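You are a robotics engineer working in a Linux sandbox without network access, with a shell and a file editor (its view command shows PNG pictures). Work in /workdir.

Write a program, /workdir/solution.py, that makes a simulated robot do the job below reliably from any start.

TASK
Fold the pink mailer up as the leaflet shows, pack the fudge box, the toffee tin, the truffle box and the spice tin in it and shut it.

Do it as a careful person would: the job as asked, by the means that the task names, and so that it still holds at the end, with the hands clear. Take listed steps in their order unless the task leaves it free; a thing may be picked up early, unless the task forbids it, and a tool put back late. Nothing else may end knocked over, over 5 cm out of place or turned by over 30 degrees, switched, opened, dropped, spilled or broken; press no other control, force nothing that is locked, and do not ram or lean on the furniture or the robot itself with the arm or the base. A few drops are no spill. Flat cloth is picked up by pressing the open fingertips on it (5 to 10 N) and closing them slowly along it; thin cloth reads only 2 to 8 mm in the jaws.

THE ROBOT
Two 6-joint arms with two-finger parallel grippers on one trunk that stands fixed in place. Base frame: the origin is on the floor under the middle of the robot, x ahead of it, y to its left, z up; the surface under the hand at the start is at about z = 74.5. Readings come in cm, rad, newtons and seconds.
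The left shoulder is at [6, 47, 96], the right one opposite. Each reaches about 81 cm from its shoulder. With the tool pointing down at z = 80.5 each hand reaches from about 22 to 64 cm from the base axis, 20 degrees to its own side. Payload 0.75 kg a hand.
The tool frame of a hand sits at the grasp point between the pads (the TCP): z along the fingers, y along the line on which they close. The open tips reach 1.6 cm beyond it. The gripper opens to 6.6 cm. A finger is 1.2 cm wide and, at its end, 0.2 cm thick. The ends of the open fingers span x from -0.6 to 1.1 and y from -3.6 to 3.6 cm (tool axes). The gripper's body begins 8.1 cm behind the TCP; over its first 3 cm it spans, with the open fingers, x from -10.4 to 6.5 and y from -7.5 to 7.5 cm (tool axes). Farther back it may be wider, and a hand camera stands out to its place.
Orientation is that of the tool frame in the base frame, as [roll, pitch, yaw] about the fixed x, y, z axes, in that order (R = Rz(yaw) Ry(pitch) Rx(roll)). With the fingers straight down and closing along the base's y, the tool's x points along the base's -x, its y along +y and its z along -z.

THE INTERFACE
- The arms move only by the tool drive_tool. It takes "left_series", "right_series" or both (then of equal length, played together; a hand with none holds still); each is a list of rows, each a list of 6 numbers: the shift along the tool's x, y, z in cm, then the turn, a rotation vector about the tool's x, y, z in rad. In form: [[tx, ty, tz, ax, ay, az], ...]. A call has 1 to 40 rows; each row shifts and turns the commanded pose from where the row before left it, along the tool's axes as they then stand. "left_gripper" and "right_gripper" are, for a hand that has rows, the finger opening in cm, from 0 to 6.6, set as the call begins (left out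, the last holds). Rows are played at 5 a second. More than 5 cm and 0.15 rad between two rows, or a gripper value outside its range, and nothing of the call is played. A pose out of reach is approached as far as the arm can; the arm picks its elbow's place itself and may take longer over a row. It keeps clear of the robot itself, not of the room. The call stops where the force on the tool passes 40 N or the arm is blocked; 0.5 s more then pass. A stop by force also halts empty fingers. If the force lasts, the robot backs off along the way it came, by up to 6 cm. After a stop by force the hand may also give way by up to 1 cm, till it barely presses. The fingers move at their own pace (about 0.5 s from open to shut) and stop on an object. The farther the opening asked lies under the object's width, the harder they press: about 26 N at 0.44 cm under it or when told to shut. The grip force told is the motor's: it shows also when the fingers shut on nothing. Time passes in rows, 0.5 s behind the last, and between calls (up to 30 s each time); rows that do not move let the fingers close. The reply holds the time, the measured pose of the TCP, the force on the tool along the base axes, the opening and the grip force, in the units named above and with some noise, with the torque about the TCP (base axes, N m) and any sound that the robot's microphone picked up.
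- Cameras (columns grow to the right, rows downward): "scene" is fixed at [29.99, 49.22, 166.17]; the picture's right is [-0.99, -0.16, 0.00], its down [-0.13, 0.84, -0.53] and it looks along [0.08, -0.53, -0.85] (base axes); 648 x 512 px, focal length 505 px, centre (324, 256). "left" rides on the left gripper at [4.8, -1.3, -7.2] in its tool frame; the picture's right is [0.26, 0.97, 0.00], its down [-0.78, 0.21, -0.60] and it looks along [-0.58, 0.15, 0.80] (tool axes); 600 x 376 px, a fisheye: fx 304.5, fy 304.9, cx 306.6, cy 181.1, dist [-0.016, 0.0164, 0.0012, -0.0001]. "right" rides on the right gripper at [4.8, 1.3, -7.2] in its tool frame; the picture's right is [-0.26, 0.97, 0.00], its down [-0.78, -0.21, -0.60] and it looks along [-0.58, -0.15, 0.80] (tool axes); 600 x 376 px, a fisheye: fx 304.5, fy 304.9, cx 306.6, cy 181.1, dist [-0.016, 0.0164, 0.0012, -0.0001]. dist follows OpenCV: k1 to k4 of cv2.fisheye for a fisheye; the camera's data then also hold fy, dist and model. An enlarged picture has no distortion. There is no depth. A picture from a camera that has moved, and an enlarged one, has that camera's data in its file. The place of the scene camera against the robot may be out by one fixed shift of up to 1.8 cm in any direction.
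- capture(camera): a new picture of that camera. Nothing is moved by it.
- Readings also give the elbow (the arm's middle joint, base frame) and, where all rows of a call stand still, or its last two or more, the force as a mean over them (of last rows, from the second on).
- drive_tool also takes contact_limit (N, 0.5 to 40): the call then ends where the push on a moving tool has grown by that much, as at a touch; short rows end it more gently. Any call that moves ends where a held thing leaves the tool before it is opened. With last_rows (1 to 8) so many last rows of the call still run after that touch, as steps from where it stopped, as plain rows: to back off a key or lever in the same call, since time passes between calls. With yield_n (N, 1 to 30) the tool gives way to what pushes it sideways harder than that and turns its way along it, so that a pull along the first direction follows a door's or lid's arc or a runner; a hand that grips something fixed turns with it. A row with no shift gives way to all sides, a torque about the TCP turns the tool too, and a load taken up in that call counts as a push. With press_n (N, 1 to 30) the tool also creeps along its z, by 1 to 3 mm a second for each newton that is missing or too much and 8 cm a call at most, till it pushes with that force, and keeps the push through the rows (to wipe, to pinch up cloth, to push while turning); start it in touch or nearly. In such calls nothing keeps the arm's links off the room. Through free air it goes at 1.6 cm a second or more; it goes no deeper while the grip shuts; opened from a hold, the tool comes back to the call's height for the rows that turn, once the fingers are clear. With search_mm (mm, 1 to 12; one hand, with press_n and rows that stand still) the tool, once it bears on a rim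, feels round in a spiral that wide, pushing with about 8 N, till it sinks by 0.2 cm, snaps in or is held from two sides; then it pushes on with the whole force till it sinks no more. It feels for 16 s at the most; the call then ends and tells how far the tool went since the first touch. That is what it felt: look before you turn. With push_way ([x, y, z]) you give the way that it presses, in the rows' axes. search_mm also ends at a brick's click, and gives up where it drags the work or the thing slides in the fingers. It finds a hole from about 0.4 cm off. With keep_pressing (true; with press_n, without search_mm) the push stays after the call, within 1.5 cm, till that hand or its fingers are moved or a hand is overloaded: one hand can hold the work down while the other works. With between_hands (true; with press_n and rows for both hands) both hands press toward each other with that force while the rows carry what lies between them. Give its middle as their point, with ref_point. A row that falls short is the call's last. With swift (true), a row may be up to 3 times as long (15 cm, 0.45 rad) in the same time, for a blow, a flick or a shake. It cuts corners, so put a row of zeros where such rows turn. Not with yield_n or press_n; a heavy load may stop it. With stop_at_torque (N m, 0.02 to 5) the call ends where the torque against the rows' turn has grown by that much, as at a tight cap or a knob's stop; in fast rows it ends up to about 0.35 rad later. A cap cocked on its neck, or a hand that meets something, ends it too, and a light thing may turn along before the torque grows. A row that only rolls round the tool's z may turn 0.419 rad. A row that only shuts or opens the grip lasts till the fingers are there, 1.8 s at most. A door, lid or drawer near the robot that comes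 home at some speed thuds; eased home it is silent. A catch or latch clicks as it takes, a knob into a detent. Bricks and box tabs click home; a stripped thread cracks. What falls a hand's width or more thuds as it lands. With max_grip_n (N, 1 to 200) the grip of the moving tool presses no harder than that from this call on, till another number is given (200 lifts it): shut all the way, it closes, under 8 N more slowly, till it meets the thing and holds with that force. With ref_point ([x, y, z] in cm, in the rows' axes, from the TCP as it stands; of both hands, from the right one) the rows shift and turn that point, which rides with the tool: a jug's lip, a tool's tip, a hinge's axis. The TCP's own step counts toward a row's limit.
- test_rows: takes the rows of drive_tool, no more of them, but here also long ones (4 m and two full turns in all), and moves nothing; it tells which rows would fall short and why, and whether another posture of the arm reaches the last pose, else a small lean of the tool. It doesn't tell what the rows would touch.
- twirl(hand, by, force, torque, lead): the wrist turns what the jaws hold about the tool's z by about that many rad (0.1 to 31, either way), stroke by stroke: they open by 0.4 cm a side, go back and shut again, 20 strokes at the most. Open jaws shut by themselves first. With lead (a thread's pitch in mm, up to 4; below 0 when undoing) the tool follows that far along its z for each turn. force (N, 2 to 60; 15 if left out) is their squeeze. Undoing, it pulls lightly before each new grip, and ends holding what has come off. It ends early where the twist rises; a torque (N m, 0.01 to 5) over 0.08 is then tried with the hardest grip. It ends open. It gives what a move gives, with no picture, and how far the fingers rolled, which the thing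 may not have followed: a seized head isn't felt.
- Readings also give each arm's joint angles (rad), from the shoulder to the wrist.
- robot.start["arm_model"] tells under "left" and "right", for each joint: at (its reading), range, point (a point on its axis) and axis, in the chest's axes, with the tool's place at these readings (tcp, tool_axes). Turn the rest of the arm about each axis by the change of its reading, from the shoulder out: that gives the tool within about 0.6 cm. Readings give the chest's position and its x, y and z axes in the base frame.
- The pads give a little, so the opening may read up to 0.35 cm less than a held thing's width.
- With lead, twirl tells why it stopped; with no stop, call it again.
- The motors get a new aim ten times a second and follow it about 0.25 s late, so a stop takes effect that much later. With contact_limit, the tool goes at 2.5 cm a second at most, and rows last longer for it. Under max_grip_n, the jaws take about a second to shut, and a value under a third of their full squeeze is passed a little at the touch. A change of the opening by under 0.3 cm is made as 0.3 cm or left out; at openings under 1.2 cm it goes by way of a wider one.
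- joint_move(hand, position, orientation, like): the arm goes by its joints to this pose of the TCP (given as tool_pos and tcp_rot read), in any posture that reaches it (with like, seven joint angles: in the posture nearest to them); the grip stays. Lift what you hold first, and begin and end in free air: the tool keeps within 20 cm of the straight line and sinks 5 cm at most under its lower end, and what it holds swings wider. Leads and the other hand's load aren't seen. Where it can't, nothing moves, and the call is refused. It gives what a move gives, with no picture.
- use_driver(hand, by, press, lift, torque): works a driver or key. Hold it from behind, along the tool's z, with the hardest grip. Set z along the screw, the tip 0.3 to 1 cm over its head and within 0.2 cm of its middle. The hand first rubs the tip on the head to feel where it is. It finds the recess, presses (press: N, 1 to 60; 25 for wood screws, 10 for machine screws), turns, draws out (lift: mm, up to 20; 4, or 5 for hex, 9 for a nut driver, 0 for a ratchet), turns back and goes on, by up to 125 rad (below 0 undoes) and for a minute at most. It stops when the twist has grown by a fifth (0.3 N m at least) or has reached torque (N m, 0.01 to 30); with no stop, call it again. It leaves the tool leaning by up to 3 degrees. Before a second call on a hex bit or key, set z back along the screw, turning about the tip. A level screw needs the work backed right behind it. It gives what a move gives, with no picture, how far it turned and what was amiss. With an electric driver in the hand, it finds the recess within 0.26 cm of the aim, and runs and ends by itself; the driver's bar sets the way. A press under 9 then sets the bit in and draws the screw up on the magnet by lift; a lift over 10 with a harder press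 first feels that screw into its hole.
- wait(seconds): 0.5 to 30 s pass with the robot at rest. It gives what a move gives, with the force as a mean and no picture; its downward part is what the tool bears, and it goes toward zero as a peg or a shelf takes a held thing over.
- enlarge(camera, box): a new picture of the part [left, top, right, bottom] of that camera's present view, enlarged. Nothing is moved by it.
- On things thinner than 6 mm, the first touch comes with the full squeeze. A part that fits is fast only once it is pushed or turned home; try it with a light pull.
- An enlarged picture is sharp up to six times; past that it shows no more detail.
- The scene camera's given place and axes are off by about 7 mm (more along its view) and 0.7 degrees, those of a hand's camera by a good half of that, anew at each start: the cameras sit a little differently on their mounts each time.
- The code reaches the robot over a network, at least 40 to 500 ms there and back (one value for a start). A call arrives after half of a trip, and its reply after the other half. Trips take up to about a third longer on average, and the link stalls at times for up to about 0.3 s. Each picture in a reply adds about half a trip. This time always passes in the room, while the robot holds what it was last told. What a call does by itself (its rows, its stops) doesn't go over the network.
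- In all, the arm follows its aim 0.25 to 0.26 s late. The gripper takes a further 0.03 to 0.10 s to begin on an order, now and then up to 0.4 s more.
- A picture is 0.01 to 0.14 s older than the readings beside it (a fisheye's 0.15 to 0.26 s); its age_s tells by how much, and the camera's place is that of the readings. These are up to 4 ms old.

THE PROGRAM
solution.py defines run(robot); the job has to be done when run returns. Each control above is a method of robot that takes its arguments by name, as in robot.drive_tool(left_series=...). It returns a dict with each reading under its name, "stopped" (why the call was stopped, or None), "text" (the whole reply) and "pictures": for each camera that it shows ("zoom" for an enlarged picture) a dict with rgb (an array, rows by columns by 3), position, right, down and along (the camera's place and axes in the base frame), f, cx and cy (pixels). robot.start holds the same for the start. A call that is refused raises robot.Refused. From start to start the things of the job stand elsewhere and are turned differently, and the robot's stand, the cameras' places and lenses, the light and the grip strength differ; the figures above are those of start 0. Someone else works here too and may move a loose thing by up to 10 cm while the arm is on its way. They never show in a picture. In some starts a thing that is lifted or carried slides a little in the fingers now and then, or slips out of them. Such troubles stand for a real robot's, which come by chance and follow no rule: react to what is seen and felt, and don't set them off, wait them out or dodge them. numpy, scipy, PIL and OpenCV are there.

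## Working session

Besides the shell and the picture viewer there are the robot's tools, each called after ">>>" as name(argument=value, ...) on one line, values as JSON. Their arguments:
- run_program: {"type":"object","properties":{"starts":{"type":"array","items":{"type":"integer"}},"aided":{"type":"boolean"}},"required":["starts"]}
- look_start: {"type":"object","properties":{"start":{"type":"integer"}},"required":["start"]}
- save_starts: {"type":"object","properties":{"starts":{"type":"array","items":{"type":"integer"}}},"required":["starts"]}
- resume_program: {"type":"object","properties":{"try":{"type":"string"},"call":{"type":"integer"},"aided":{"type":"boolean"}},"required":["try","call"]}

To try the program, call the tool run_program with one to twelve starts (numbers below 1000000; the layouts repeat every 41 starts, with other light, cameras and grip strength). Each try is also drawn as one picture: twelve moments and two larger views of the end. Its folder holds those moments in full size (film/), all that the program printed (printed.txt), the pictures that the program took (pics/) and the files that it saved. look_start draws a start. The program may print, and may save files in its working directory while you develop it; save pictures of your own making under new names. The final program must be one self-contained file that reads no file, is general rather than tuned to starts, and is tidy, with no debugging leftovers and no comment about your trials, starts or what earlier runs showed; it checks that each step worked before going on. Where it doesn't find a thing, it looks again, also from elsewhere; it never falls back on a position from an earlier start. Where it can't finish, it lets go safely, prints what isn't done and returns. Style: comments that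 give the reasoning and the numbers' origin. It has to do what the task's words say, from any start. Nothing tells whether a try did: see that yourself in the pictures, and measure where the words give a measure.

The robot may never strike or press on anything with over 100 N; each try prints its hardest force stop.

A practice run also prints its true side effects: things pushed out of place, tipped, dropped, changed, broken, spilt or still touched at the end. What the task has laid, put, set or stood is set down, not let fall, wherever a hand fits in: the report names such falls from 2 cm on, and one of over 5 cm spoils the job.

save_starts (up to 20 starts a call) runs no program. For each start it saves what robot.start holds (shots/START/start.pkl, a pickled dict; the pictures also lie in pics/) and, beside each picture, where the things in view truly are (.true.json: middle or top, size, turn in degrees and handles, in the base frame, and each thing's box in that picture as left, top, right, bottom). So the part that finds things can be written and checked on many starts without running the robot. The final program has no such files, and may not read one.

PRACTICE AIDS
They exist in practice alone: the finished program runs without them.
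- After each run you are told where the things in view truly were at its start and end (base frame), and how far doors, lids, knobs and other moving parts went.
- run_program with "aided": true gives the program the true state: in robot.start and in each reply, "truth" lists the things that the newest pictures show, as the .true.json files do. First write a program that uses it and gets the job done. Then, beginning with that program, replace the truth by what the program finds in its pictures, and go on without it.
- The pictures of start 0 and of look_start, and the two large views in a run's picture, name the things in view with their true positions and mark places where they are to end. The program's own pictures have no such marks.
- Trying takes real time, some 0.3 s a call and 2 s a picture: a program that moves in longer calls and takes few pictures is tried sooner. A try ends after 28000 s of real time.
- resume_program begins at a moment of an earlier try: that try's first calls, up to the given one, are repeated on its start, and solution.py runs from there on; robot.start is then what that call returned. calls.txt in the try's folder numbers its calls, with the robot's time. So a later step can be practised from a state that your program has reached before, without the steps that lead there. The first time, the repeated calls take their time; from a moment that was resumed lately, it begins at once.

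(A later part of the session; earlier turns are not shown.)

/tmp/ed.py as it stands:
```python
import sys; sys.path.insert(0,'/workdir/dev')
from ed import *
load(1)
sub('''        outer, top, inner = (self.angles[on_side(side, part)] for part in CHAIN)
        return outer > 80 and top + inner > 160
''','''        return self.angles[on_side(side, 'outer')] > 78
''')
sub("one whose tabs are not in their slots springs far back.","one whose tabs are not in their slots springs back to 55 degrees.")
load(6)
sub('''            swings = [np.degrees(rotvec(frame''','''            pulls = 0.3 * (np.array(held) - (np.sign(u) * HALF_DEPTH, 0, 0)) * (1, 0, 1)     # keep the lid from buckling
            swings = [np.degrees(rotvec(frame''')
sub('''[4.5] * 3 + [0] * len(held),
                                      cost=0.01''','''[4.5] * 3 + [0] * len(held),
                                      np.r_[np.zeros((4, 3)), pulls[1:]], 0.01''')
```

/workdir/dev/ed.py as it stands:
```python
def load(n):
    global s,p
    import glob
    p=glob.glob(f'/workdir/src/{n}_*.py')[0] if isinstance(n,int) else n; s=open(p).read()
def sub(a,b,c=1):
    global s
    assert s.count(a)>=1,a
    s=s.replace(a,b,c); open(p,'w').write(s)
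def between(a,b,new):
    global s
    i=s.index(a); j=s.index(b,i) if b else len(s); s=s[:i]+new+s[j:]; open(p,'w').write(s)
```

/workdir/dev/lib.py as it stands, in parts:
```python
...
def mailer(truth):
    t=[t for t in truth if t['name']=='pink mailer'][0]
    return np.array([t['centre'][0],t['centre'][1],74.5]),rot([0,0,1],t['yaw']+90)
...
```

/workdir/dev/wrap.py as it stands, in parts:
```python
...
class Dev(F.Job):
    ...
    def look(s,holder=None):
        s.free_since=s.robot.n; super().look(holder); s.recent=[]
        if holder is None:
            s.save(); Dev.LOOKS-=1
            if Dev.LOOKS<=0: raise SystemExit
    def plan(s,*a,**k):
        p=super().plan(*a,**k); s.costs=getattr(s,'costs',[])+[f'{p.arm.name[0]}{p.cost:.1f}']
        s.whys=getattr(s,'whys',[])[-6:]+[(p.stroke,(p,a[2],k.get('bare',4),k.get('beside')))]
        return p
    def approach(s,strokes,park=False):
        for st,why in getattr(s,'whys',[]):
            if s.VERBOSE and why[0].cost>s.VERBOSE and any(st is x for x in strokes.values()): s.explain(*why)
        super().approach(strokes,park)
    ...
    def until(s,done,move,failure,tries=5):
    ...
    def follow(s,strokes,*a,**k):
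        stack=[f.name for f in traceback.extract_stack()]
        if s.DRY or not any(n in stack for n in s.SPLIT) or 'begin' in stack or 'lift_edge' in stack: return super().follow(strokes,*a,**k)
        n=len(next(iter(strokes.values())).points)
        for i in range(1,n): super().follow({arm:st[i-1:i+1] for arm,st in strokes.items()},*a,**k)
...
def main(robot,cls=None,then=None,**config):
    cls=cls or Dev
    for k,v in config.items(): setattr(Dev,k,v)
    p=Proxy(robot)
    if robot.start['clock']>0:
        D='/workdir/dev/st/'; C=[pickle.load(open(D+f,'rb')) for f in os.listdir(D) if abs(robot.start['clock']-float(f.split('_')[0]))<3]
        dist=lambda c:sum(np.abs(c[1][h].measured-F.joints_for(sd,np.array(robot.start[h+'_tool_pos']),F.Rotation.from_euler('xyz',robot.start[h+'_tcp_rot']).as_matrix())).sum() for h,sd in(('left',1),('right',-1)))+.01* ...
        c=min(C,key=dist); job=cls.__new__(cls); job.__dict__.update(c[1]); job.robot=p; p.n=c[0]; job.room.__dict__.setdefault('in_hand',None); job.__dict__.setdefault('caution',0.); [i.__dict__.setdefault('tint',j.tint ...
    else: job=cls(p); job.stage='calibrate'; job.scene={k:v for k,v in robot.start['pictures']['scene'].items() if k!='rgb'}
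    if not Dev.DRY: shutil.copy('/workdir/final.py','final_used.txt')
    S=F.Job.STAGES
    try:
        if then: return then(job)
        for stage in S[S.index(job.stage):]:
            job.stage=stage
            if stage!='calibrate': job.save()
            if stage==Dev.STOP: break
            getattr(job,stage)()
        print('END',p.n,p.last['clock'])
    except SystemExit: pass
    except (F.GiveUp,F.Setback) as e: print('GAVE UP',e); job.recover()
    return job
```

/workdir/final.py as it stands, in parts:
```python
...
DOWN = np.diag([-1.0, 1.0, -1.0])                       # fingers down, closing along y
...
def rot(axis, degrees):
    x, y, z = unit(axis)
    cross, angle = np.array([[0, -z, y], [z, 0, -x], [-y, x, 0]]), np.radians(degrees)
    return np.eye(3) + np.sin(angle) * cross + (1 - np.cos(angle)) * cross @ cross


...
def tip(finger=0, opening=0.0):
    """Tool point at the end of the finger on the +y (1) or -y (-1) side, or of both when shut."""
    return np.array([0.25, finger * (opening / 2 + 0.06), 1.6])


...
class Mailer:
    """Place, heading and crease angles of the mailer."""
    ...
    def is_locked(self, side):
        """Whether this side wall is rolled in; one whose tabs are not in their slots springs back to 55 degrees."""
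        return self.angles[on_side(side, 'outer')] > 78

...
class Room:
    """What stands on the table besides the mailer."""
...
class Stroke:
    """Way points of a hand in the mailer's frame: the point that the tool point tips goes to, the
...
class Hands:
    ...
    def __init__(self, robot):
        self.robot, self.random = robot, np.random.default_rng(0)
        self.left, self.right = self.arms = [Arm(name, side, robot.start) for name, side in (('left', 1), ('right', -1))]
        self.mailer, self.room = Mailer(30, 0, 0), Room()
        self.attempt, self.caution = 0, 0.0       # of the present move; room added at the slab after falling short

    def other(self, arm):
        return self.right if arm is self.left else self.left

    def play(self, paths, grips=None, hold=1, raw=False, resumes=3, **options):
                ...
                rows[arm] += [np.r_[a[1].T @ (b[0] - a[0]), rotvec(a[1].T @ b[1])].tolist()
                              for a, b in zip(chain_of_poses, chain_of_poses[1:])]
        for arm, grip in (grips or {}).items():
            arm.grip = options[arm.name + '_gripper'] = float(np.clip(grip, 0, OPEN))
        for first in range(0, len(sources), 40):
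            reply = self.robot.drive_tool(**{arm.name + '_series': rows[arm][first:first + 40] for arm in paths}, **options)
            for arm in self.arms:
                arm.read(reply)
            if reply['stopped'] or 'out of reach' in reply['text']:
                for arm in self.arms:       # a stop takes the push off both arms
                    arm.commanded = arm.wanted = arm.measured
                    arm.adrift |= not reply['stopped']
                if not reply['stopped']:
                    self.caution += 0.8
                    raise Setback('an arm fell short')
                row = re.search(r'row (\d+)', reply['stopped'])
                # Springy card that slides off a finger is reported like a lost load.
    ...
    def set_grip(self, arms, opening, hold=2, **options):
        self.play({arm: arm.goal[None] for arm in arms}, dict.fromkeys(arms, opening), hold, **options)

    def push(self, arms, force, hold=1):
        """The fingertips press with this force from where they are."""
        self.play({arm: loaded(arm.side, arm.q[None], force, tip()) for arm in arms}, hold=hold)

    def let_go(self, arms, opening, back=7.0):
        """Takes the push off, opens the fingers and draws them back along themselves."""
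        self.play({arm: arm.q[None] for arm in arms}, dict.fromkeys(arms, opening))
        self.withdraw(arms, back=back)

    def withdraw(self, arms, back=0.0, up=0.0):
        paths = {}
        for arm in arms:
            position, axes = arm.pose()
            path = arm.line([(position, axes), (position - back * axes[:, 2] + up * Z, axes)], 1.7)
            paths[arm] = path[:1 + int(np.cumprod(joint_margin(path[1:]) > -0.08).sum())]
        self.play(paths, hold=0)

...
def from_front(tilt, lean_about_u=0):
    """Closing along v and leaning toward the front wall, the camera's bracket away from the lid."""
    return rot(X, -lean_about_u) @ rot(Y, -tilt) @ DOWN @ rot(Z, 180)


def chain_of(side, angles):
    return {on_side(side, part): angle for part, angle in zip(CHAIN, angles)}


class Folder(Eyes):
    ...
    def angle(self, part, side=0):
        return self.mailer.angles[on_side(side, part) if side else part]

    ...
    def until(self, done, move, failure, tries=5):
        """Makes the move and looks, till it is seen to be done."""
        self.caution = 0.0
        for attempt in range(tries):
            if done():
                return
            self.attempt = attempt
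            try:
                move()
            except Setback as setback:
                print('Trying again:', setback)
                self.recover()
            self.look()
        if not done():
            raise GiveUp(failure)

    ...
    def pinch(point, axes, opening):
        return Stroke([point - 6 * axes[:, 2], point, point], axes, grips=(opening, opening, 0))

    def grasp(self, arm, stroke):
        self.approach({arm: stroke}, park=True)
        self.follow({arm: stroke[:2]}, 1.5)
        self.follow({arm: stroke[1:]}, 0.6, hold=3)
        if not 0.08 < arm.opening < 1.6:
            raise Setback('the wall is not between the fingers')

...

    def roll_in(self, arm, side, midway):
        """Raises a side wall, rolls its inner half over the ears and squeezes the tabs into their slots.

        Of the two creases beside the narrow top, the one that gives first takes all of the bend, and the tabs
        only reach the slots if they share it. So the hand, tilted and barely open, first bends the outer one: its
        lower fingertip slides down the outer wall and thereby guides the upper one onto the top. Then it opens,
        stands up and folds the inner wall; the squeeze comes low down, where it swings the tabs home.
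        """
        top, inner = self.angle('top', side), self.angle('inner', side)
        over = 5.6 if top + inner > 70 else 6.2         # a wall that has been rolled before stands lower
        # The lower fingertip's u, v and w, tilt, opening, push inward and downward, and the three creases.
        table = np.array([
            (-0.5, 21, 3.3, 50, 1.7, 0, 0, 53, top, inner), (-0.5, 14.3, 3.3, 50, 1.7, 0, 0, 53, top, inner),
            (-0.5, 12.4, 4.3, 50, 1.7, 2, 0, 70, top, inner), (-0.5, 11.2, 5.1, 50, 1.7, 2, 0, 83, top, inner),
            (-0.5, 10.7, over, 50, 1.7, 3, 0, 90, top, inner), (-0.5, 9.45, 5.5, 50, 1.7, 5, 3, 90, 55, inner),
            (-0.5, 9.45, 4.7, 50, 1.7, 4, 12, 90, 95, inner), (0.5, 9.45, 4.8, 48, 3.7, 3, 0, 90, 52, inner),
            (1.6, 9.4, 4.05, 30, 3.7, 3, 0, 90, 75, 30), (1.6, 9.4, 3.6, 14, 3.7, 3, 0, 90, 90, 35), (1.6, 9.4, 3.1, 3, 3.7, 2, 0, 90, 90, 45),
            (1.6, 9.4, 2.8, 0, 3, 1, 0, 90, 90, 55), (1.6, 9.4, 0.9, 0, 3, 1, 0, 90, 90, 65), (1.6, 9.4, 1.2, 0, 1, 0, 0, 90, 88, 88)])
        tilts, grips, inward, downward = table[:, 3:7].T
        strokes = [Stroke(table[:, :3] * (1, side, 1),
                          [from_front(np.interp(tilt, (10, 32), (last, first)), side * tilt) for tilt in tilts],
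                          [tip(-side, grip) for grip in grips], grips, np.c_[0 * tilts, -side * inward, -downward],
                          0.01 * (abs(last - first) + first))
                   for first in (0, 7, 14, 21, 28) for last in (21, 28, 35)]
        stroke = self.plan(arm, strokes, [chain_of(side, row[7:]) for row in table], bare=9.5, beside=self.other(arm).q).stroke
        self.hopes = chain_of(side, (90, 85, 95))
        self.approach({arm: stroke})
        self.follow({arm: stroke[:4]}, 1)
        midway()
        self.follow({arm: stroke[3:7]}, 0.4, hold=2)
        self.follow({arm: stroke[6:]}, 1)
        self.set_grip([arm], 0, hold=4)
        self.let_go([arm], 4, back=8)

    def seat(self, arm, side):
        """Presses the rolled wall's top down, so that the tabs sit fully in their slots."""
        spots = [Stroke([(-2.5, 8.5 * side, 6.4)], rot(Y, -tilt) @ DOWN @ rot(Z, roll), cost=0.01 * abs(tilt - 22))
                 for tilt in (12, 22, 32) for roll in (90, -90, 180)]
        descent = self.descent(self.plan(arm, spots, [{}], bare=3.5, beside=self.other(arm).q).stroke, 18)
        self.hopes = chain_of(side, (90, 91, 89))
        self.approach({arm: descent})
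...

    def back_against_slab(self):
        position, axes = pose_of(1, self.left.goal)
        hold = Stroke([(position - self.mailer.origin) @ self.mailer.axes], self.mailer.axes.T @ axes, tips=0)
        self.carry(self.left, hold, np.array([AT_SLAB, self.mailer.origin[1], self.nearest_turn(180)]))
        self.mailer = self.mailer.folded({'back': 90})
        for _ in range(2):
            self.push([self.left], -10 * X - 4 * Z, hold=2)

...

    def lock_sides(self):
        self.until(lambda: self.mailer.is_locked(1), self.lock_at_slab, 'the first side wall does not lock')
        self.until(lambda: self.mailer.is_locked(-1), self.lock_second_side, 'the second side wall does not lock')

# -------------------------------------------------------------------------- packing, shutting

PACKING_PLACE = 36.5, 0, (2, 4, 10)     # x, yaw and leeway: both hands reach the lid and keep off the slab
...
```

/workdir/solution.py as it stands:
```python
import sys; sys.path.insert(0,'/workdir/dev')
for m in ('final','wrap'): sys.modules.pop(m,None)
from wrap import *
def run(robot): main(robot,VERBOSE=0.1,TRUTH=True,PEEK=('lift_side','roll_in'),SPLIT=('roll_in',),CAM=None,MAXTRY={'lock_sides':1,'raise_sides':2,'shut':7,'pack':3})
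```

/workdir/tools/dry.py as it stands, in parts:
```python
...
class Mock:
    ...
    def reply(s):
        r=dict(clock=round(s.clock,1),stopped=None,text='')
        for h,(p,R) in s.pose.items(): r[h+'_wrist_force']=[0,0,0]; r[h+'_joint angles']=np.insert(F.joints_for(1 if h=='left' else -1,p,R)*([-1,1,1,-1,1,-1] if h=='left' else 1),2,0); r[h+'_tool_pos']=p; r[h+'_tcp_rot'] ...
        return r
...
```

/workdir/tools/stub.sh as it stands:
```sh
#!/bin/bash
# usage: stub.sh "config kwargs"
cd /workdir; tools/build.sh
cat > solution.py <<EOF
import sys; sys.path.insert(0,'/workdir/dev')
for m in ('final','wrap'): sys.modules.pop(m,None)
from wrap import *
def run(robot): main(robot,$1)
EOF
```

```bash
cd /workdir; awk '/ 208 t/{f=1} f{print} / 224 t/{exit}' runs/136_start7/printed.txt | cut -c1-200; grep -l -i "click" runs/*/printed.txt | tail -8
```

```text
 208 t449 [23.3,0.8,180] LO=90 LT=70 LI=109 LB=90 | 0.75 [-0.5 -0.4  0.1] VIS LO=96/90 LT=-1/70 LI=-4/109 LB=83/90
turn 0 r0.5 r0.1:  218 t476 [33.2,0.5,180] front=83 back=82 LT=70 LI=107 RF=81 | 0.71 [-0.6 -0.2 -0.1] VIS LT=49/70 LI=123/107
 224 t488 [33.2,0.5,180] LT=70 LI=110 | 0.69 [-0.5 -0.5 -0.3] VIS LT=91/70 LI=92/110
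runs/077_start5/printed.txt
runs/089_start5/printed.txt
runs/123_start5/printed.txt
```

```bash
cd /workdir; grep -n -i -B9 -A3 "click" runs/123_start5/printed.txt | cut -c1-190 | head -60; echo; grep -n -i -B8 -A4 "click" runs/089_start5/printed.txt | cut -c1-200 | head -40;  echo; grep -n -i -B6 -A4 "click" runs/077_start5/printed.txt | cut -c1-200 | head -30
```

```text
38- 278 t643 [24.1,-0.3,184 TILT2] LB=87~ | 0.68  VIS front=93/86
39-     280 follow r[1.3 9.6 8.9]g0.0 [24.1,-0.3,184 TILT2] LO=85 LF=89
40-     281 follow r[1.  7.6 3.9]g3.8 [24.1,-0.2,184 TILT2] LO=91 LT=96 LI=34 LB=95 LF=94
41-   NOTE 282 ['stopped in row 4 (right hand): the held thing left the tool; the commanded pose is now the measured ']
42-     283 follow r[1.1 8.  1.5]g3.0 [24.2,-0.1,184 TILT2] LO=90 LT=99 LI=58 LB=90 LF=91
43-     284 follow r[1.2 8.7 1.7]g1.6 [24.2,-0.1,184 TILT2] LO=89 LT=75 LI=96 LB=89 LF=89
44-     285 set_grip r[1.1 9.  1.6]g0.8 [24.2,0.0,184 TILT2] LO=90 LT=72 LI=108 LB=90 LF=90
45-     286 let_go r[1.2 9.  1.6]g4.1 [24.2,0.0,184 TILT2] LO=90 LT=77 LI=102 LB=90 LF=90
46- 289 t672 [24.2,-0.1,184 TILT2] LO=90 LT=79 LI=100 LF=90 | 0.49  VIS front=93/86
47:   NOTE 291 ['heard: click, click']
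48-     291 follow r[-2.5  8.5  6.4]g0.0 [24.2,-0.1,184 TILT2] LT=92 LI=88
49-     294 carry l[-14.6  -2.1   2.5]g0.2 [32.8,-0.1,184 TILT1] LT=92 LI=87
50-     295 let_go l[-5.5 -2.8  2.7]g6.6 [32.7,-0.1,185] LT=92 LI=87
--
55- 305 t708 [32.7,-0.1,185]  | 0.76  
56-     307 follow l[ 1.4 -9.7  8.7]g0.0 [32.7,-0.1,185] RO=83 RB=89
57-     308 follow l[ 1.5 -7.2  3.6]g3.8 [32.7,-0.3,185] RO=90 RT=99 RI=31 RB=90 RF=90
58-   NOTE 309 ['stopped in row 3 (left hand): the held thing left the tool; the commanded pose is now the measured o']
59-     310 follow l[ 1.7 -7.6  1.1]g3.0 [32.7,-0.4,185] RO=90 RT=99 RI=60 RB=90 RF=90
60-     311 follow l[ 1.7 -8.7  1.1]g1.0 [32.7,-0.3,185] RO=90 RT=69 RI=110 RB=90 RF=90
61-     312 set_grip l[ 1.7 -8.8  1.1]g0.8 [32.7,-0.2,185] RO=90 RT=73 RI=107 RB=90 RF=90
62-     313 let_go l[ 1.4 -8.9  1. ]g4.0 [32.7,-0.2,185] RO=90 RT=77 RI=102 RB=90 RF=90
63- 316 t733 [32.7,-0.3,185] RO=90 RT=78 RI=101 | 0.67  VIS RT=-5/78 RI=-7/101 RF=84/90
64:   NOTE 318 ['heard: click, click']
65-     318 follow l[-2.4 -8.5  6.2]g0.0 [32.7,-0.3,185] RT=90 RI=90 RB=90
66-     320 let_go r[-1.7  8.9  3.1]g3.9 [32.7,-0.3,185] RT=90 RI=89
67-lock_second_side 0 l0.8 l0.2:  324 t754 [32.7,-0.3,185] RT=90 RI=89 RB=90 | 0.71  VIS RB=80/90

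1-state 514.9 0.06
2-  thread [1.45 3.19 0.82 1.04]
3-[(180, 38), (180, 38), (180, 38), (180, 38), (180, 38), (180, 38), (180, 38), (180, 38), (180, 38), (180, 38), (180, 38), (180, 38), (180, 38), (180, 38), (180, 38), (180, 38), (180, 38)]
4-9 [ -4 -19   7  -3   2   9] [ 1.7  -7.84  8.78] [ -5. -11.   6.] ROW=75 RWT=58 RIW=32 RBE=88 RFE=88
5-11 [ -7 -15   6   7  -3  -4] [ 1.66 -5.95  6.21] [-7. -9.  5.] ROW=89 RWT=69 RIW=35 RBE=89 RFE=90
6-13 [ -5 -13   5   3  -8  -2] [ 1.88 -5.47  3.54] [ -6. -12.   4.] ROW=88 RWT=91 RIW=48 RBE=89 RFE=89
7-14 [ -3 -16   4   2  -6  -3] [ 1.92 -6.22  3.11] [ -4. -11.   5.] ROW=89 RWT=98 RIW=53 RBE=89 RFE=89
8-15 [  0 -13  -1  13   8 -10] [ 1.86 -6.16  1.24] [-6. -9.  6.] ROW=89 RWT=98 RIW=62 RBE=89 RFE=89
9:   NOTE 535.9 ['heard: click, click', 'stopped in row 3 (right hand): the held thing left the tool; the commanded pose is now the measured one']
10-16 [  2  20 -10   4  -5  -6] [ 1.64 -8.28  1.08] [ 6. 12. -8.] ROW=90 RWT=80 RIW=100 RBE=90 RFE=90
11-16 [ 4 18 -7  3 -1 -6] [ 1.6  -8.36  1.16] [ 5.  9. -2.] ROW=90 RWT=80 RIW=100 RBE=90 RFE=90
12-0.84
13-16 [  1  12  -5  10   9 -11] [ 1.71 -8.59  1.1 ] [ 2.  4. -4.] ROW=90 RWT=80 RIW=99 RBE=90 RFE=90

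1-6 391.4 [-2.39  8.8   6.05] [3. 3. 7.] [[23.6, 1.2, 74.7] yaw 180 tilt 0] FW=91.3 BW=88.7? LID=10.0? TF=-0.4? LOW=89.6 LWT=79.7 LIW=99.5 LBE=89.5? LFE=89.5? LWG=18.9 ROW=0.2 RWT=-0.2 RIW=0.2 RBE=-2.
2:   NOTE 393.1 ['heard: click, click']
3-12 393.1 [-2.4   8.82  6.  ] [ 7.  7. 17.] [[23.5, 1.2, 74.7] yaw 180 tilt 0] FW=91.3 BW=88.7? LID=10.0? TF=-0.4? LOW=89.5 LWT=81.4 LIW=97.8 LBE=89.5? LFE=89.5? LWG=18.9 ROW=0.2 RWT=-0.2 RIW=0.2 RBE
4-18 394.7 [-2.39  8.8   5.89] [ 5.  8. 22.] [[23.5, 1.2, 74.7] yaw 180 tilt 0] FW=91.3 BW=88.7? LID=10.0? TF=-0.4? LOW=89.5 LWT=92.1 LIW=87.9 LBE=89.5? LFE=89.5? LWG=18.9 ROW=0.2 RWT=-0.2 RIW=0.2 RBE
5-24 396.3 [-2.38  8.83  5.84] [ 9. 11. 32.] [[23.5, 1.1, 74.7] yaw 180 tilt 0] FW=91.3 BW=88.7? LID=10.0? TF=-0.4? LOW=89.5 LWT=95.2 LIW=85.2 LBE=89.5? LFE=89.5? LWG=18.9 ROW=0.2 RWT=-0.2 RIW=0.2 RBE
6-off 398.1 [[23.5, 1.1, 74.7] yaw 180 tilt 1] FW=91.3 BW=88.7? LID=9.4 TF=-0.4? LOW=89.6 LWT=95.0 LIW=85.3 LBE=89.5? LFE=89.5? LWG=18.9 ROW=0.2 RWT=-0.2 RIW=0.2? RBE=-1.9 RFE=0.5
```

```bash
cd /workdir; grep -n -A32 "def roll_in" runs/123_start5/final_used.txt | cut -c1-190
```

```text
1489:    def roll_in(self, arm, side):
1490-        """Raises a side wall, rolls its inner half over the ears and squeezes the tabs into their slots.
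1491-
1492-        The inner finger drags the inner wall down while the outer one, leaning on the outer wall, keeps
1493-        that upright; the squeeze comes low down, where it swings the tabs home.
1494-        """
1495-        # The inner fingertip's v and w, tilt, opening, inward push, and the three creases.
1496-        table = np.array([
1497-            (19, 7, 45, 0, 0, 50, 10, 15), (15, 7, 45, 0, 0, 50, 10, 15), (12.5, 7.7, 45, 0, 1, 55, 30, 15), (10, 8.4, 45, 0, 2, 70, 35, 12),
1498-            (10, 8.4, 45, 3.7, 2, 70, 35, 12), (8, 8.3, 45, 3.7, 3, 90, 35, 12), (6.8, 7.3, 44, 3.7, 4, 90, 50, 15),
1499-            (6.2, 5.9, 30, 3.7, 4, 90, 75, 20), (5.8, 4.5, 14, 3.7, 3, 90, 90, 30), (5.7, 3.3, 3, 3.7, 2, 90, 90, 45),
1500-            (6.4, 2.8, 0, 3, 1, 90, 90, 55), (6.4, 0.9, 0, 3, 1, 90, 90, 65), (8.4, 1.2, 0, 1, 0, 90, 88, 88)])
1501-        v, w, tilts, grips, pushes = table[:, :5].T
1502-        strokes = [Stroke(np.c_[1.6 + 0 * v, side * v, w],
1503-                          [from_front(np.interp(tilt, (10, 32), (last, first)), side * tilt) for tilt in tilts],
1504-                          [tip(side, grip) for grip in grips], grips, np.outer(pushes, -side * Y), 0.01 * abs(last - first))
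1505-                   for first in (0, 7, 14, 21, 28) for last in (21, 28, 35)]
1506-        plan = self.plan(arm, strokes, [chain_of(side, row[5:]) for row in table], bare=9.5, beside=self.other(arm).q)
1507-        self.hopes = chain_of(side, (90, 82, 98))
1508-        self.approach({arm: plan.stroke})
1509-        self.follow({arm: plan.stroke}, 1)
1510-        self.set_grip([arm], 0, hold=4)
1511-        self.let_go([arm], 4, back=8)
1512-
1513-    def seat(self, arm, side):
1514-        """Presses the rolled wall's top down, so that the tabs sit fully in their slots."""
1515-        spots = [Stroke([(-2.5, 8.5 * side, 6.4)], rot(Y, -tilt) @ DOWN @ rot(Z, roll), cost=0.01 * abs(tilt - 22))
1516-                 for tilt in (12, 22, 32) for roll in (90, -90, 180)]
1517-        descent = self.descent(self.plan(arm, spots, [{}], bare=3.5, beside=self.other(arm).q).stroke, 18)
1518-        self.hopes = chain_of(side, (90, 91, 89))
1519-        self.approach({arm: descent})
1520-        self.follow({arm: descent}, 0.8, hold=2)
1521-        self.withdraw([arm], up=3)
```

```bash
cd /workdir
cat > /tmp/w/e.py <<'EOF'
from ed import *
load(6)
between("    def roll_in(self","    def back_against_slab(self",'''    def roll_in(self, arm, side, midway):
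        """Raises a side wall and rolls its inner half over the ears.

        The inner finger folds the inner wall down, close to its creases so that the outer one of them gives
        first, while the outer finger keeps the wall upright. The squeeze comes low down, where it swings the
        tabs over their slots.
        """
        top, inner = self.angle('top', side), self.angle('inner', side)
        over = 5.6 if top + inner > 70 else 7.5         # a wall that has been rolled before stands lower
        # The inner fingertip's v and w, tilt, opening, inward push, and the three creases.
        table = np.array([
            (21, over - 2.5, 45, 0, 0, 47, top, inner), (14.3, over - 2.2, 45, 0, 0, 47, top, inner), (12, over - 0.5, 45, 0, 1, 67, top, inner),
            (10.2, over, 45, 0, 2, 82, top, inner), (9.6, 8, 45, 3.7, 2, 84, top, inner), (8, 8.2, 45, 3.7, 3, 90, 35, inner),
            (6.8, 7.3, 44, 3.7, 3, 90, 55, inner), (6.2, 5.9, 30, 3.7, 3, 90, 80, max(inner, 15)), (5.8, 4.5, 14, 3.7, 3, 90, 90, 30),
            (5.7, 3.3, 3, 3.7, 2, 90, 90, 45), (6.4, 2.8, 0, 3, 1, 90, 90, 55), (6.4, 0.9, 0, 3, 1, 90, 90, 65), (8.4, 1.4, 0, 1, 0, 90, 88, 88)])
        v, w, tilts, grips, pushes = table[:, :5].T
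        strokes = [Stroke(np.c_[1.6 + 0 * v, side * v, w],
                          [from_front(np.interp(tilt, (10, 32), (last, first)), side * tilt) for tilt in tilts],
                          [tip(side, grip) for grip in grips], grips, np.outer(pushes, -side * Y), 0.01 * (abs(last - first) + first))
                   for first in (0, 7, 14, 21, 28) for last in (21, 28, 35)]
        stroke = self.plan(arm, strokes, [chain_of(side, row[5:]) for row in table], bare=9.5, beside=self.other(arm).q).stroke
        self.hopes = chain_of(side, (90, 85, 95))
        self.approach({arm: stroke})
        self.follow({arm: stroke[:4]}, 1)
        midway()
        self.follow({arm: stroke[3:]}, 1)
        self.set_grip([arm], 0, hold=3)
        self.slide_tabs_in(arm)

    def slide_tabs_in(self, arm):
        """The squeezed tabs stand just over their slots, held up by the pad: with a weak grip it drags them down."""
        self.push([arm], -4 * Z, hold=2, max_grip_n=6)
        self.push([arm], -14 * Z, hold=3)
        self.let_go([arm], 4, back=8)

    def seat(self, arm, side):
        """Presses the rolled wall's top down till the tabs click home."""
        spots = [Stroke([(-2.5, 8.5 * side, 6.4)], rot(Y, -tilt) @ DOWN @ rot(Z, roll), cost=0.01 * abs(tilt - 22))
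                 for tilt in (12, 22, 32) for roll in (90, -90, 180)]
        descent = self.descent(self.plan(arm, spots, [{}], bare=3.5, beside=self.other(arm).q).stroke, 18)
        self.hopes = chain_of(side, (90, 91, 89))
        self.approach({arm: descent})
        self.follow({arm: descent}, 0.8, hold=2)
        self.withdraw([arm], up=3)

    def lock_side(self, holder, side, midway=lambda: None):
        self.look(holder)
        self.roll_in(self.other(holder), side, midway)
        self.look(holder)
        if self.mailer.is_locked(side):
            self.seat(self.other(holder), side)

    def reseat(self, side):
        """For a wall that holds without having clicked: its tabs stand on the floor beside the slots."""
        arm = self.right if side > 0 else self.left
        self.grasp(arm, self.pinch((1.6, 9 * side, 1.6), from_front(25), 3))
        self.slide_tabs_in(arm)
        self.look()
        if self.mailer.is_locked(side):
            self.seat(arm, side)

''')
between("    def lock_sides(self",None,'''    def lock_sides(self):
        for side, lock in ((1, self.lock_at_slab), (-1, self.lock_second_side)):
            clicks = self.clicks
            self.until(lambda: self.mailer.is_locked(side) and (self.clicks > clicks or self.attempt > 3),
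                       lambda: self.reseat(side) if self.mailer.is_locked(side) else lock(), 'a side wall does not lock', 7)
''')
sub("        self.caution = 0.0\n        for attempt","        self.attempt, self.caution = 0, 0.0\n        for attempt")
load(4)
sub("""            if reply['stopped'] or 'out of reach'""","""            self.clicks += reply['text'].count('click')
            if reply['stopped'] or 'out of reach'""")
sub("        self.mailer, self.room = Mailer(30, 0, 0), Room()","        self.mailer, self.room, self.clicks = Mailer(30, 0, 0), Room(), 0")
sub("def push(self, arms, force, hold=1):","def push(self, arms, force, hold=1, **options):")
sub("for arm in arms}, hold=hold)","for arm in arms}, hold=hold, **options)")
sub("dict.fromkeys(arms, opening))\n        self.withdraw(arms, back=back)","dict.fromkeys(arms, opening), max_grip_n=200)\n        self.withdraw(arms, back=back)")
load('/workdir/dev/wrap.py')
sub("job.__dict__.setdefault('caution',0.);","job.__dict__.setdefault('caution',0.); job.__dict__.setdefault('clicks',0);")
sub(" lock_second_side"," lock_second_side reseat")
EOF
tools/py /tmp/w/e.py; grep -n "max_grip_n" src/*.py | cut -c1-170; tools/stub.sh "VERBOSE=0.1,TRUTH=True,PEEK=('roll_in','seat','reseat'),SPLIT=('roll_in',),CAM=None,STOP='pack',MAXTRY={'lock_sides':3,'raise_sides':2,'shut':7,'pack':3}"
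```

```text
src/4_motion.py:175:        self.play({arm: arm.q[None] for arm in arms}, dict.fromkeys(arms, opening), max_grip_n=200)
src/6_fold.py:62:                self.play({arm: arm.q[None]}, {arm: arm.opening + 1.5}, max_grip_n=200)
src/6_fold.py:123:        self.play({arm: inward + lead + 0.002 * SHOULDER_DOWN}, {arm: 1.6}, hold=3, raw=True, max_grip_n=4.5)
src/6_fold.py:131:        self.play({arm: arm.line([(position + 1.5 * (out + Z), axes)], 1)}, {arm: OPEN}, hold=0, max_grip_n=200)
src/6_fold.py:383:        self.push([arm], -4 * Z, hold=2, max_grip_n=6)
src/7_close.py:34:        self.set_grip([arm], 0, hold=5, max_grip_n=8)       # a carton takes no more
src/7_close.py:56:        self.play({arm: arm.line([(position - back * axes[:, 2] + back / 2 * Z, axes) for back in (2, 6)], 1.5)}, max_grip_n=200)
```

>>> resume_program(try="136_start7", call=179, aided=true)

```text
start 7: the program ran to its end; ended at 598 s after 107 calls; force stops 1, the hardest at 40 N; side effects: none; picture: runs/137_start7/film.png
truly, at the start (base frame, cm): pink mailer middle [27.9, -13.7, 74.6], turned -85.0 degrees; fudge box middle [49.9, 16.1, 76.3], turned -15.0 degrees; pink mailer inside top [28.3, -13.7, 74.8], turned -85.0 degrees; toffee tin middle [52.9, 24.6, 76.3], turned -26.0 degrees; truffle box middle [34.6, -45.2, 76.3], turned -108.0 degrees; spice tin middle [42.9, -48.5, 76.3], turned -119.0 degrees; pink mailer right inner wall middle [29.7, -32.3, 74.6], turned to 0.0 degrees (shut 90.0, open 0.0); pink mailer right wall top middle [29.4, -29.1, 74.6], turned to 0.0 degrees (shut 90.0, open 0.0); pink mailer right outer wall middle [29.1, -25.9, 74.6], turned to -0.0 degrees (shut 90.0, open 0.0); pink mailer right back ear middle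 [37.4, -24.3, 74.6], turned to 0.0 degrees (shut 90.0, open 0.0); pink mailer left back ear middle [35.2, -1.5, 74.6], turned to 0.0 degrees (shut 90.0, open 0.0); pink mailer left wall top middle [26.4, 1.7, 74.6], turned to 0.0 degrees (shut 90.0, open 0.0); pink mailer left inner wall middle [26.1, 4.9, 74.6], turned to 0.0 degrees (shut 90.0, open 0.0); pink mailer left outer wall middle [26.8, -1.5, 74.6], turned to -0.0 degrees (shut 90.0, open 0.0); pink mailer left lid wing middle [43.9, -1.8, 74.6], turned to 0.0 degrees (shut 90.0, open 0.0); pink mailer right front ear middle [20.7, -25.9, 74.6], turned to -0.0 degrees (shut 90.0, open 0.0)
truly, at the end (base frame, cm): pink mailer middle [33.4, 0.5, 74.6], turned 90.0 degrees; fudge box middle [49.9, 16.1, 76.3], turned -15.0 degrees; pink mailer inside top [33.0, 0.5, 74.8], turned 90.0 degrees; toffee tin middle [52.9, 24.6, 76.3], turned -26.0 degrees; truffle box middle [34.6, -45.2, 76.3], turned -108.0 degrees; spice tin middle [42.9, -48.5, 76.3], turned -119.0 degrees; pink mailer right inner wall middle [33.4, 17.3, 80.3], turned to 0.8 degrees (shut 90.0, open 0.0); pink mailer left wall top middle [33.4, -12.7, 79.3], turned to 35.4 degrees (shut 90.0, open 0.0); pink mailer left inner wall middle [33.4, -10.2, 80.9], turned to 69.3 degrees (shut 90.0, open 0.0); pink mailer right wall top middle [33.4, 14.8, 78.3], turned to -0.2 degrees (shut 90.0, open 0.0); pink mailer right front ear middle [38.3, 9.9, 78.3], turned to 80.6 degrees (shut 90.0, open 0.0); pink mailer right outer wall middle [33.4, 12.2, 76.4], turned to 36.8 degrees (shut 90.0, open 0.0); pink mailer right back ear middle [28.0, 9.8, 78.3], turned to 82.2 degrees (shut 90.0, open 0.0); pink mailer left outer wall middle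 [33.4, -10.8, 76.8], turned to 48.1 degrees (shut 90.0, open 0.0); pink mailer left back ear middle [27.9, -9.2, 78.3], turned to 74.2 degrees (shut 90.0, open 0.0); pink mailer left front ear middle [38.3, -8.8, 78.3], turned to 82.5 degrees (shut 90.0, open 0.0)
truly, parts that move: pink mailer right inner wall turns from 90 (shut) to 0 (open) degrees: 0 at the start, 0 to 3.7 on the way, 0.8 at the end; pink mailer right wall top turns from 90 (shut) to 0 (open) degrees: 0 at the start, -0.2 to 4 on the way, -0.2 at the end; pink mailer right outer wall turns from 90 (shut) to 0 (open) degrees: -0 at the start, -0 to 47.3 on the way, 36.8 at the end; pink mailer right back ear turns from 90 (shut) to 0 (open) degrees: 0 at the start, 0 to 86.3 on the way, 82.2 at the end; pink mailer left back ear turns from 90 (shut) to 0 (open) degrees: 0 at the start, 0 to 97.7 on the way, 74.2 at the end; pink mailer left wall top turns from 90 (shut) to 0 (open) degrees: 0 at the start, -0.4 to 65.3 on the way, 35.4 at the end; pink mailer left inner wall turns from 90 (shut) to 0 (open) degrees: 0 at the start, -0.3 to 119.3 on the way, 69.3 at the end; pink mailer left outer wall turns from 90 (shut) to 0 (open) degrees: -0 at the start, -0 to 90.6 on the way, 48.1 at the end
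5 LB=89 LF=89
     233 follow r[ 1.6 11.1  6.6]g3.7 [23.4,0.3,180] LO=61 LB=86
     234 follow r[1.7 9.2 7.3]g3.7 [23.4,0.3,180] LO=81 LB=89 LF=89
   NOTE 235
lock_at_slab 0 r0.6: Trying again: stopped in row 3 (right hand): the force on the tool passed its limit at 40 N (the readings are from after the stop); the commanded pose is now the measured one
 246 t522 [32.6,1.0,184] front=60 back=53 | 0.70 [-0.5 -0.4 -0.5] VIS LT=18/36 LI=87/67
 252 t539 [25.2,0.5,181]  | 0.66 [-0.5 -0.4 -0.5] VIS LF=80/85
    ? right card 1.7@11/22 fixed 4.1@0/42 joint 6.1@11/2 other 2.7@10/0 None
     254 follow r[ 1.7 14.2  3.4]g0.0 [25.2,0.5,181] 
     255 follow r[ 1.8 12.   4.8]g0.0 [25.2,0.5,180 TILT1] LO=63 LB=82
     256 follow r[ 1.7 10.1  5.5]g0.0 [25.1,0.6,180 TILT1] LO=85 LB=88 LF=89
     257 carry l[-4.2 -5.2  2.1]g0.2 [23.8,0.6,180] LO=86 LB=89 LF=89
     258 push l[-5.4 -5.2  2.1]g0.2 [23.5,0.6,180] LO=86 LB=89 LF=89
     259 push l[-5.  -5.2  2.1]g0.2 [23.2,0.5,180] LO=86 LB=89 LF=89 RB=86
     260 follow r[ 1.7 10.8  6.5]g3.7 [23.2,0.7,180] LO=90 LB=90 LF=90 RB=86
     261 follow r[1.7 9.1 7.1]g3.7 [23.2,0.7,180] LO=90 LB=90 LF=90 RB=86
     262 follow r[1.6 8.1 6.1]g3.8 [23.2,0.7,180] LO=90 LB=90 LF=90 RB=86 RF=87
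     263 follow r[1.5 7.8 5.2]g3.8 [23.2,0.7,180] LO=90 LB=90 LF=90 RB=86 RF=87
     264 follow r[1.6 7.6 4.3]g3.6 [23.2,0.7,180] LO=90 LT=44 LI=81 LB=90 LF=90 RB=86 RF=87
     265 follow r[1.5 7.5 3.3]g3.6 [23.2,0.7,180] LO=90 LT=48 LI=91 LB=90 LF=90 RB=86 RF=87
     266 follow r[1.6 7.9 2.9]g3.0 [23.2,0.8,180] LO=90 LT=52 LI=100 LB=90 LF=90 RB=86 RF=87
     267 follow r[1.7 7.8 0.9]g3.0 [23.2,0.8,180] LO=90 LT=54 LI=103 LB=90 LF=90 RB=86 RF=87
   NOTE 268 stopped in row 3 (right hand): the held thing left the tool; the comma
     269 follow r[1.7 8.9 1. ]g1.0 [23.1,0.6,180 TILT2] LO=90 LT=60 LI=119 LB=90 LF=90 RB=86 RF=87
     270 set_grip r[1.7 9.  1.2]g0.8 [23.1,0.6,180 TILT2] LO=90 LT=61 LI=119 LB=90 LF=90 RB=85 RF=87
     271 push r[1.7 9.  1. ]g0.9 [23.2,0.6,180 TILT1] LO=90 LT=61 LI=119 LB=90 LF=90 RB=85
     272 push r[1.7 9.  0.5]g0.9 [23.2,0.6,180] LO=90 LT=61 LI=118 LB=90 LF=90 RB=85
     273 let_go r[1.6 8.6 0.9]g4.0 [23.3,0.8,180] LO=89 LT=54 LI=106 LB=89 LF=89
 276 t578 [23.3,0.6,180 TILT1] LO=53 LB=86 | 0.63 [-0.5 -0.1 -0.1] VIS LO=47/53 LT=85/37 LI=21/71 LB=74/86
lock_at_slab 0 r0.6:  283 t594 [33.4,0.5,180] front=59 back=52 LB=74 | 0.69 [-0.5 -0.3 -0.3] 
 286 t598 [33.4,0.5,180] front=59 back=52 LB=74 | 0.72 [-0.5 -0.3 -0.3] 
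ABORT
```

```bash
cd /workdir; awk '/ 233 foll/{exit} {print}' runs/137_start7/printed.txt | cut -c1-170
```

```text
resumed 179 0.012 lock_sides [34.7,-0.2,179] front=60 back=50 LO=45 LB=74 LF=82 RO=43 RB=83 RF=81
 185 t410 [25.4,0.4,181 TILT1]  | 0.65 [-0.8 -0.2 -0.5] 
    ? right card 1.7@11/22 fixed 4.9@11/42 joint 6.2@11/2 other 2.7@10/0 None
     187 follow r[ 1.4 14.3  5.4]g0.0 [25.4,0.5,181 TILT1] LO=58 LB=79
     188 follow r[ 1.5 12.2  6.8]g0.0 [25.4,0.5,181 TILT1] LO=71 LB=83 LF=88
     189 follow r[ 1.4 10.2  7.6]g0.0 [25.3,0.5,181 TILT1] LO=87 LB=88 LF=89
     190 carry l[-4.3 -5.2  1.9]g0.2 [23.9,0.5,180 TILT1] LO=87 LB=89 LF=89
     191 push l[-5.2 -5.3  1.7]g0.2 [23.4,0.5,181 TILT1] LO=86 LB=89 LF=89 RF=87
     192 push l[-5.1 -5.3  1.8]g0.2 [23.2,0.5,181 TILT1] front=91 LO=86 LB=89 LF=89 RB=85 RF=87
     193 follow r[ 1.4 11.1  6.4]g3.7 [23.2,0.5,180 TILT1] front=92 LO=90 LT=3 LB=90 LF=90 RB=85 RF=88
     194 follow r[1.3 9.5 6.8]g3.6 [23.2,0.5,180 TILT1] front=92 LO=90 LT=28 LI=11 LB=90 LF=90 RB=85 RF=88
     195 follow r[1.2 8.3 6.1]g3.7 [23.1,0.5,180 TILT1] front=92 LO=90 LT=58 LI=10 LB=90 LF=90 RB=85 RF=88
     196 follow r[1.2 7.8 5.2]g3.8 [23.2,0.6,180] front=92 LO=90 LT=64 LI=35 LB=90 LF=90 RB=86 RF=88
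     197 follow r[1.1 7.7 4.5]g3.5 [23.2,0.6,180] front=92 LO=90 LT=65 LI=56 LB=90 LF=90 RO=44 RB=86 RF=88
     198 follow r[1.  7.6 3.5]g3.6 [23.2,0.6,180] front=92 LO=90 LT=65 LI=71 LB=90 LF=90 RO=44 RB=86 RF=88
     199 follow r[1.1 7.9 3. ]g3.1 [23.2,0.6,180] front=92 LO=90 LT=64 LI=85 LB=90 LF=90 RO=44 RB=86 RF=88
     200 follow r[1.2 8.  1. ]g3.1 [23.2,0.6,180] front=92 LO=90 LT=65 LI=94 LB=90 LF=90 RO=44 RB=86 RF=88
   NOTE 201 stopped in row 3 (right hand): the held thing left the tool; the comma
     202 follow r[1.6 9.1 1.2]g1.1 [23.2,0.6,180 TILT1] LO=90 LT=63 LI=116 LB=90 LF=90 RB=86 RF=87
     203 set_grip r[1.6 9.  1.3]g0.8 [23.2,0.5,180 TILT1] LO=90 LT=63 LI=116 LB=90 LF=90 RB=86 RF=87
     204 push r[1.6 9.1 1.3]g0.9 [23.2,0.5,180 TILT1] LO=90 LT=63 LI=116 LB=90 LF=90 RB=86 RF=87
     205 push r[1.6 9.2 1. ]g0.9 [23.2,0.4,180] LO=90 LT=64 LI=116 LB=90 LF=90 RB=86
     206 let_go r[1.5 9.3 0.9]g4.0 [23.3,0.5,180] LO=89 LT=55 LI=110 LB=90 LF=90 RB=85
 209 t447 [23.4,0.5,181] LO=51 LT=37 LI=70 LB=86 | 0.74  VIS LB=74/86
lock_at_slab 0 r0.5:  216 t464 [33.2,0.6,180] front=59 LB=74 RF=81 | 0.68 [-0.5 -0.3  0.1] 
 219 t468 [33.2,0.6,180] front=59 LB=74 RF=81 | 0.72  VIS LT=47/36 LI=57/68
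 225 t487 [25.4,0.3,180]  | 0.65 [-0.5 -0.4  0.1] VIS LF=80/86
    ? right card 1.7@11/22 fixed 4.0@0/42 joint 6.2@11/2 other 2.7@10/0 None
     227 follow r[ 1.7 14.3  3.5]g0.0 [25.4,0.3,180] 
     228 follow r[ 1.8 12.2  4.9]g0.0 [25.3,0.3,180] LO=63 LB=81
     229 follow r[ 1.7 10.3  5.5]g0.0 [25.3,0.3,180 TILT1] LO=84 LB=88 LF=89
     230 carry l[-3.9 -5.4  2. ]g0.2 [23.9,0.4,180] LO=84 LB=89 LF=89
     231 push l[-5.6 -5.4  2. ]g0.2 [23.7,0.4,180] LO=84 LB=89 LF=89
     232 push l[-5.4 -5.3  2. ]g0.2 [23.5,0.3,180] LO=85 LB=89 LF=89
```

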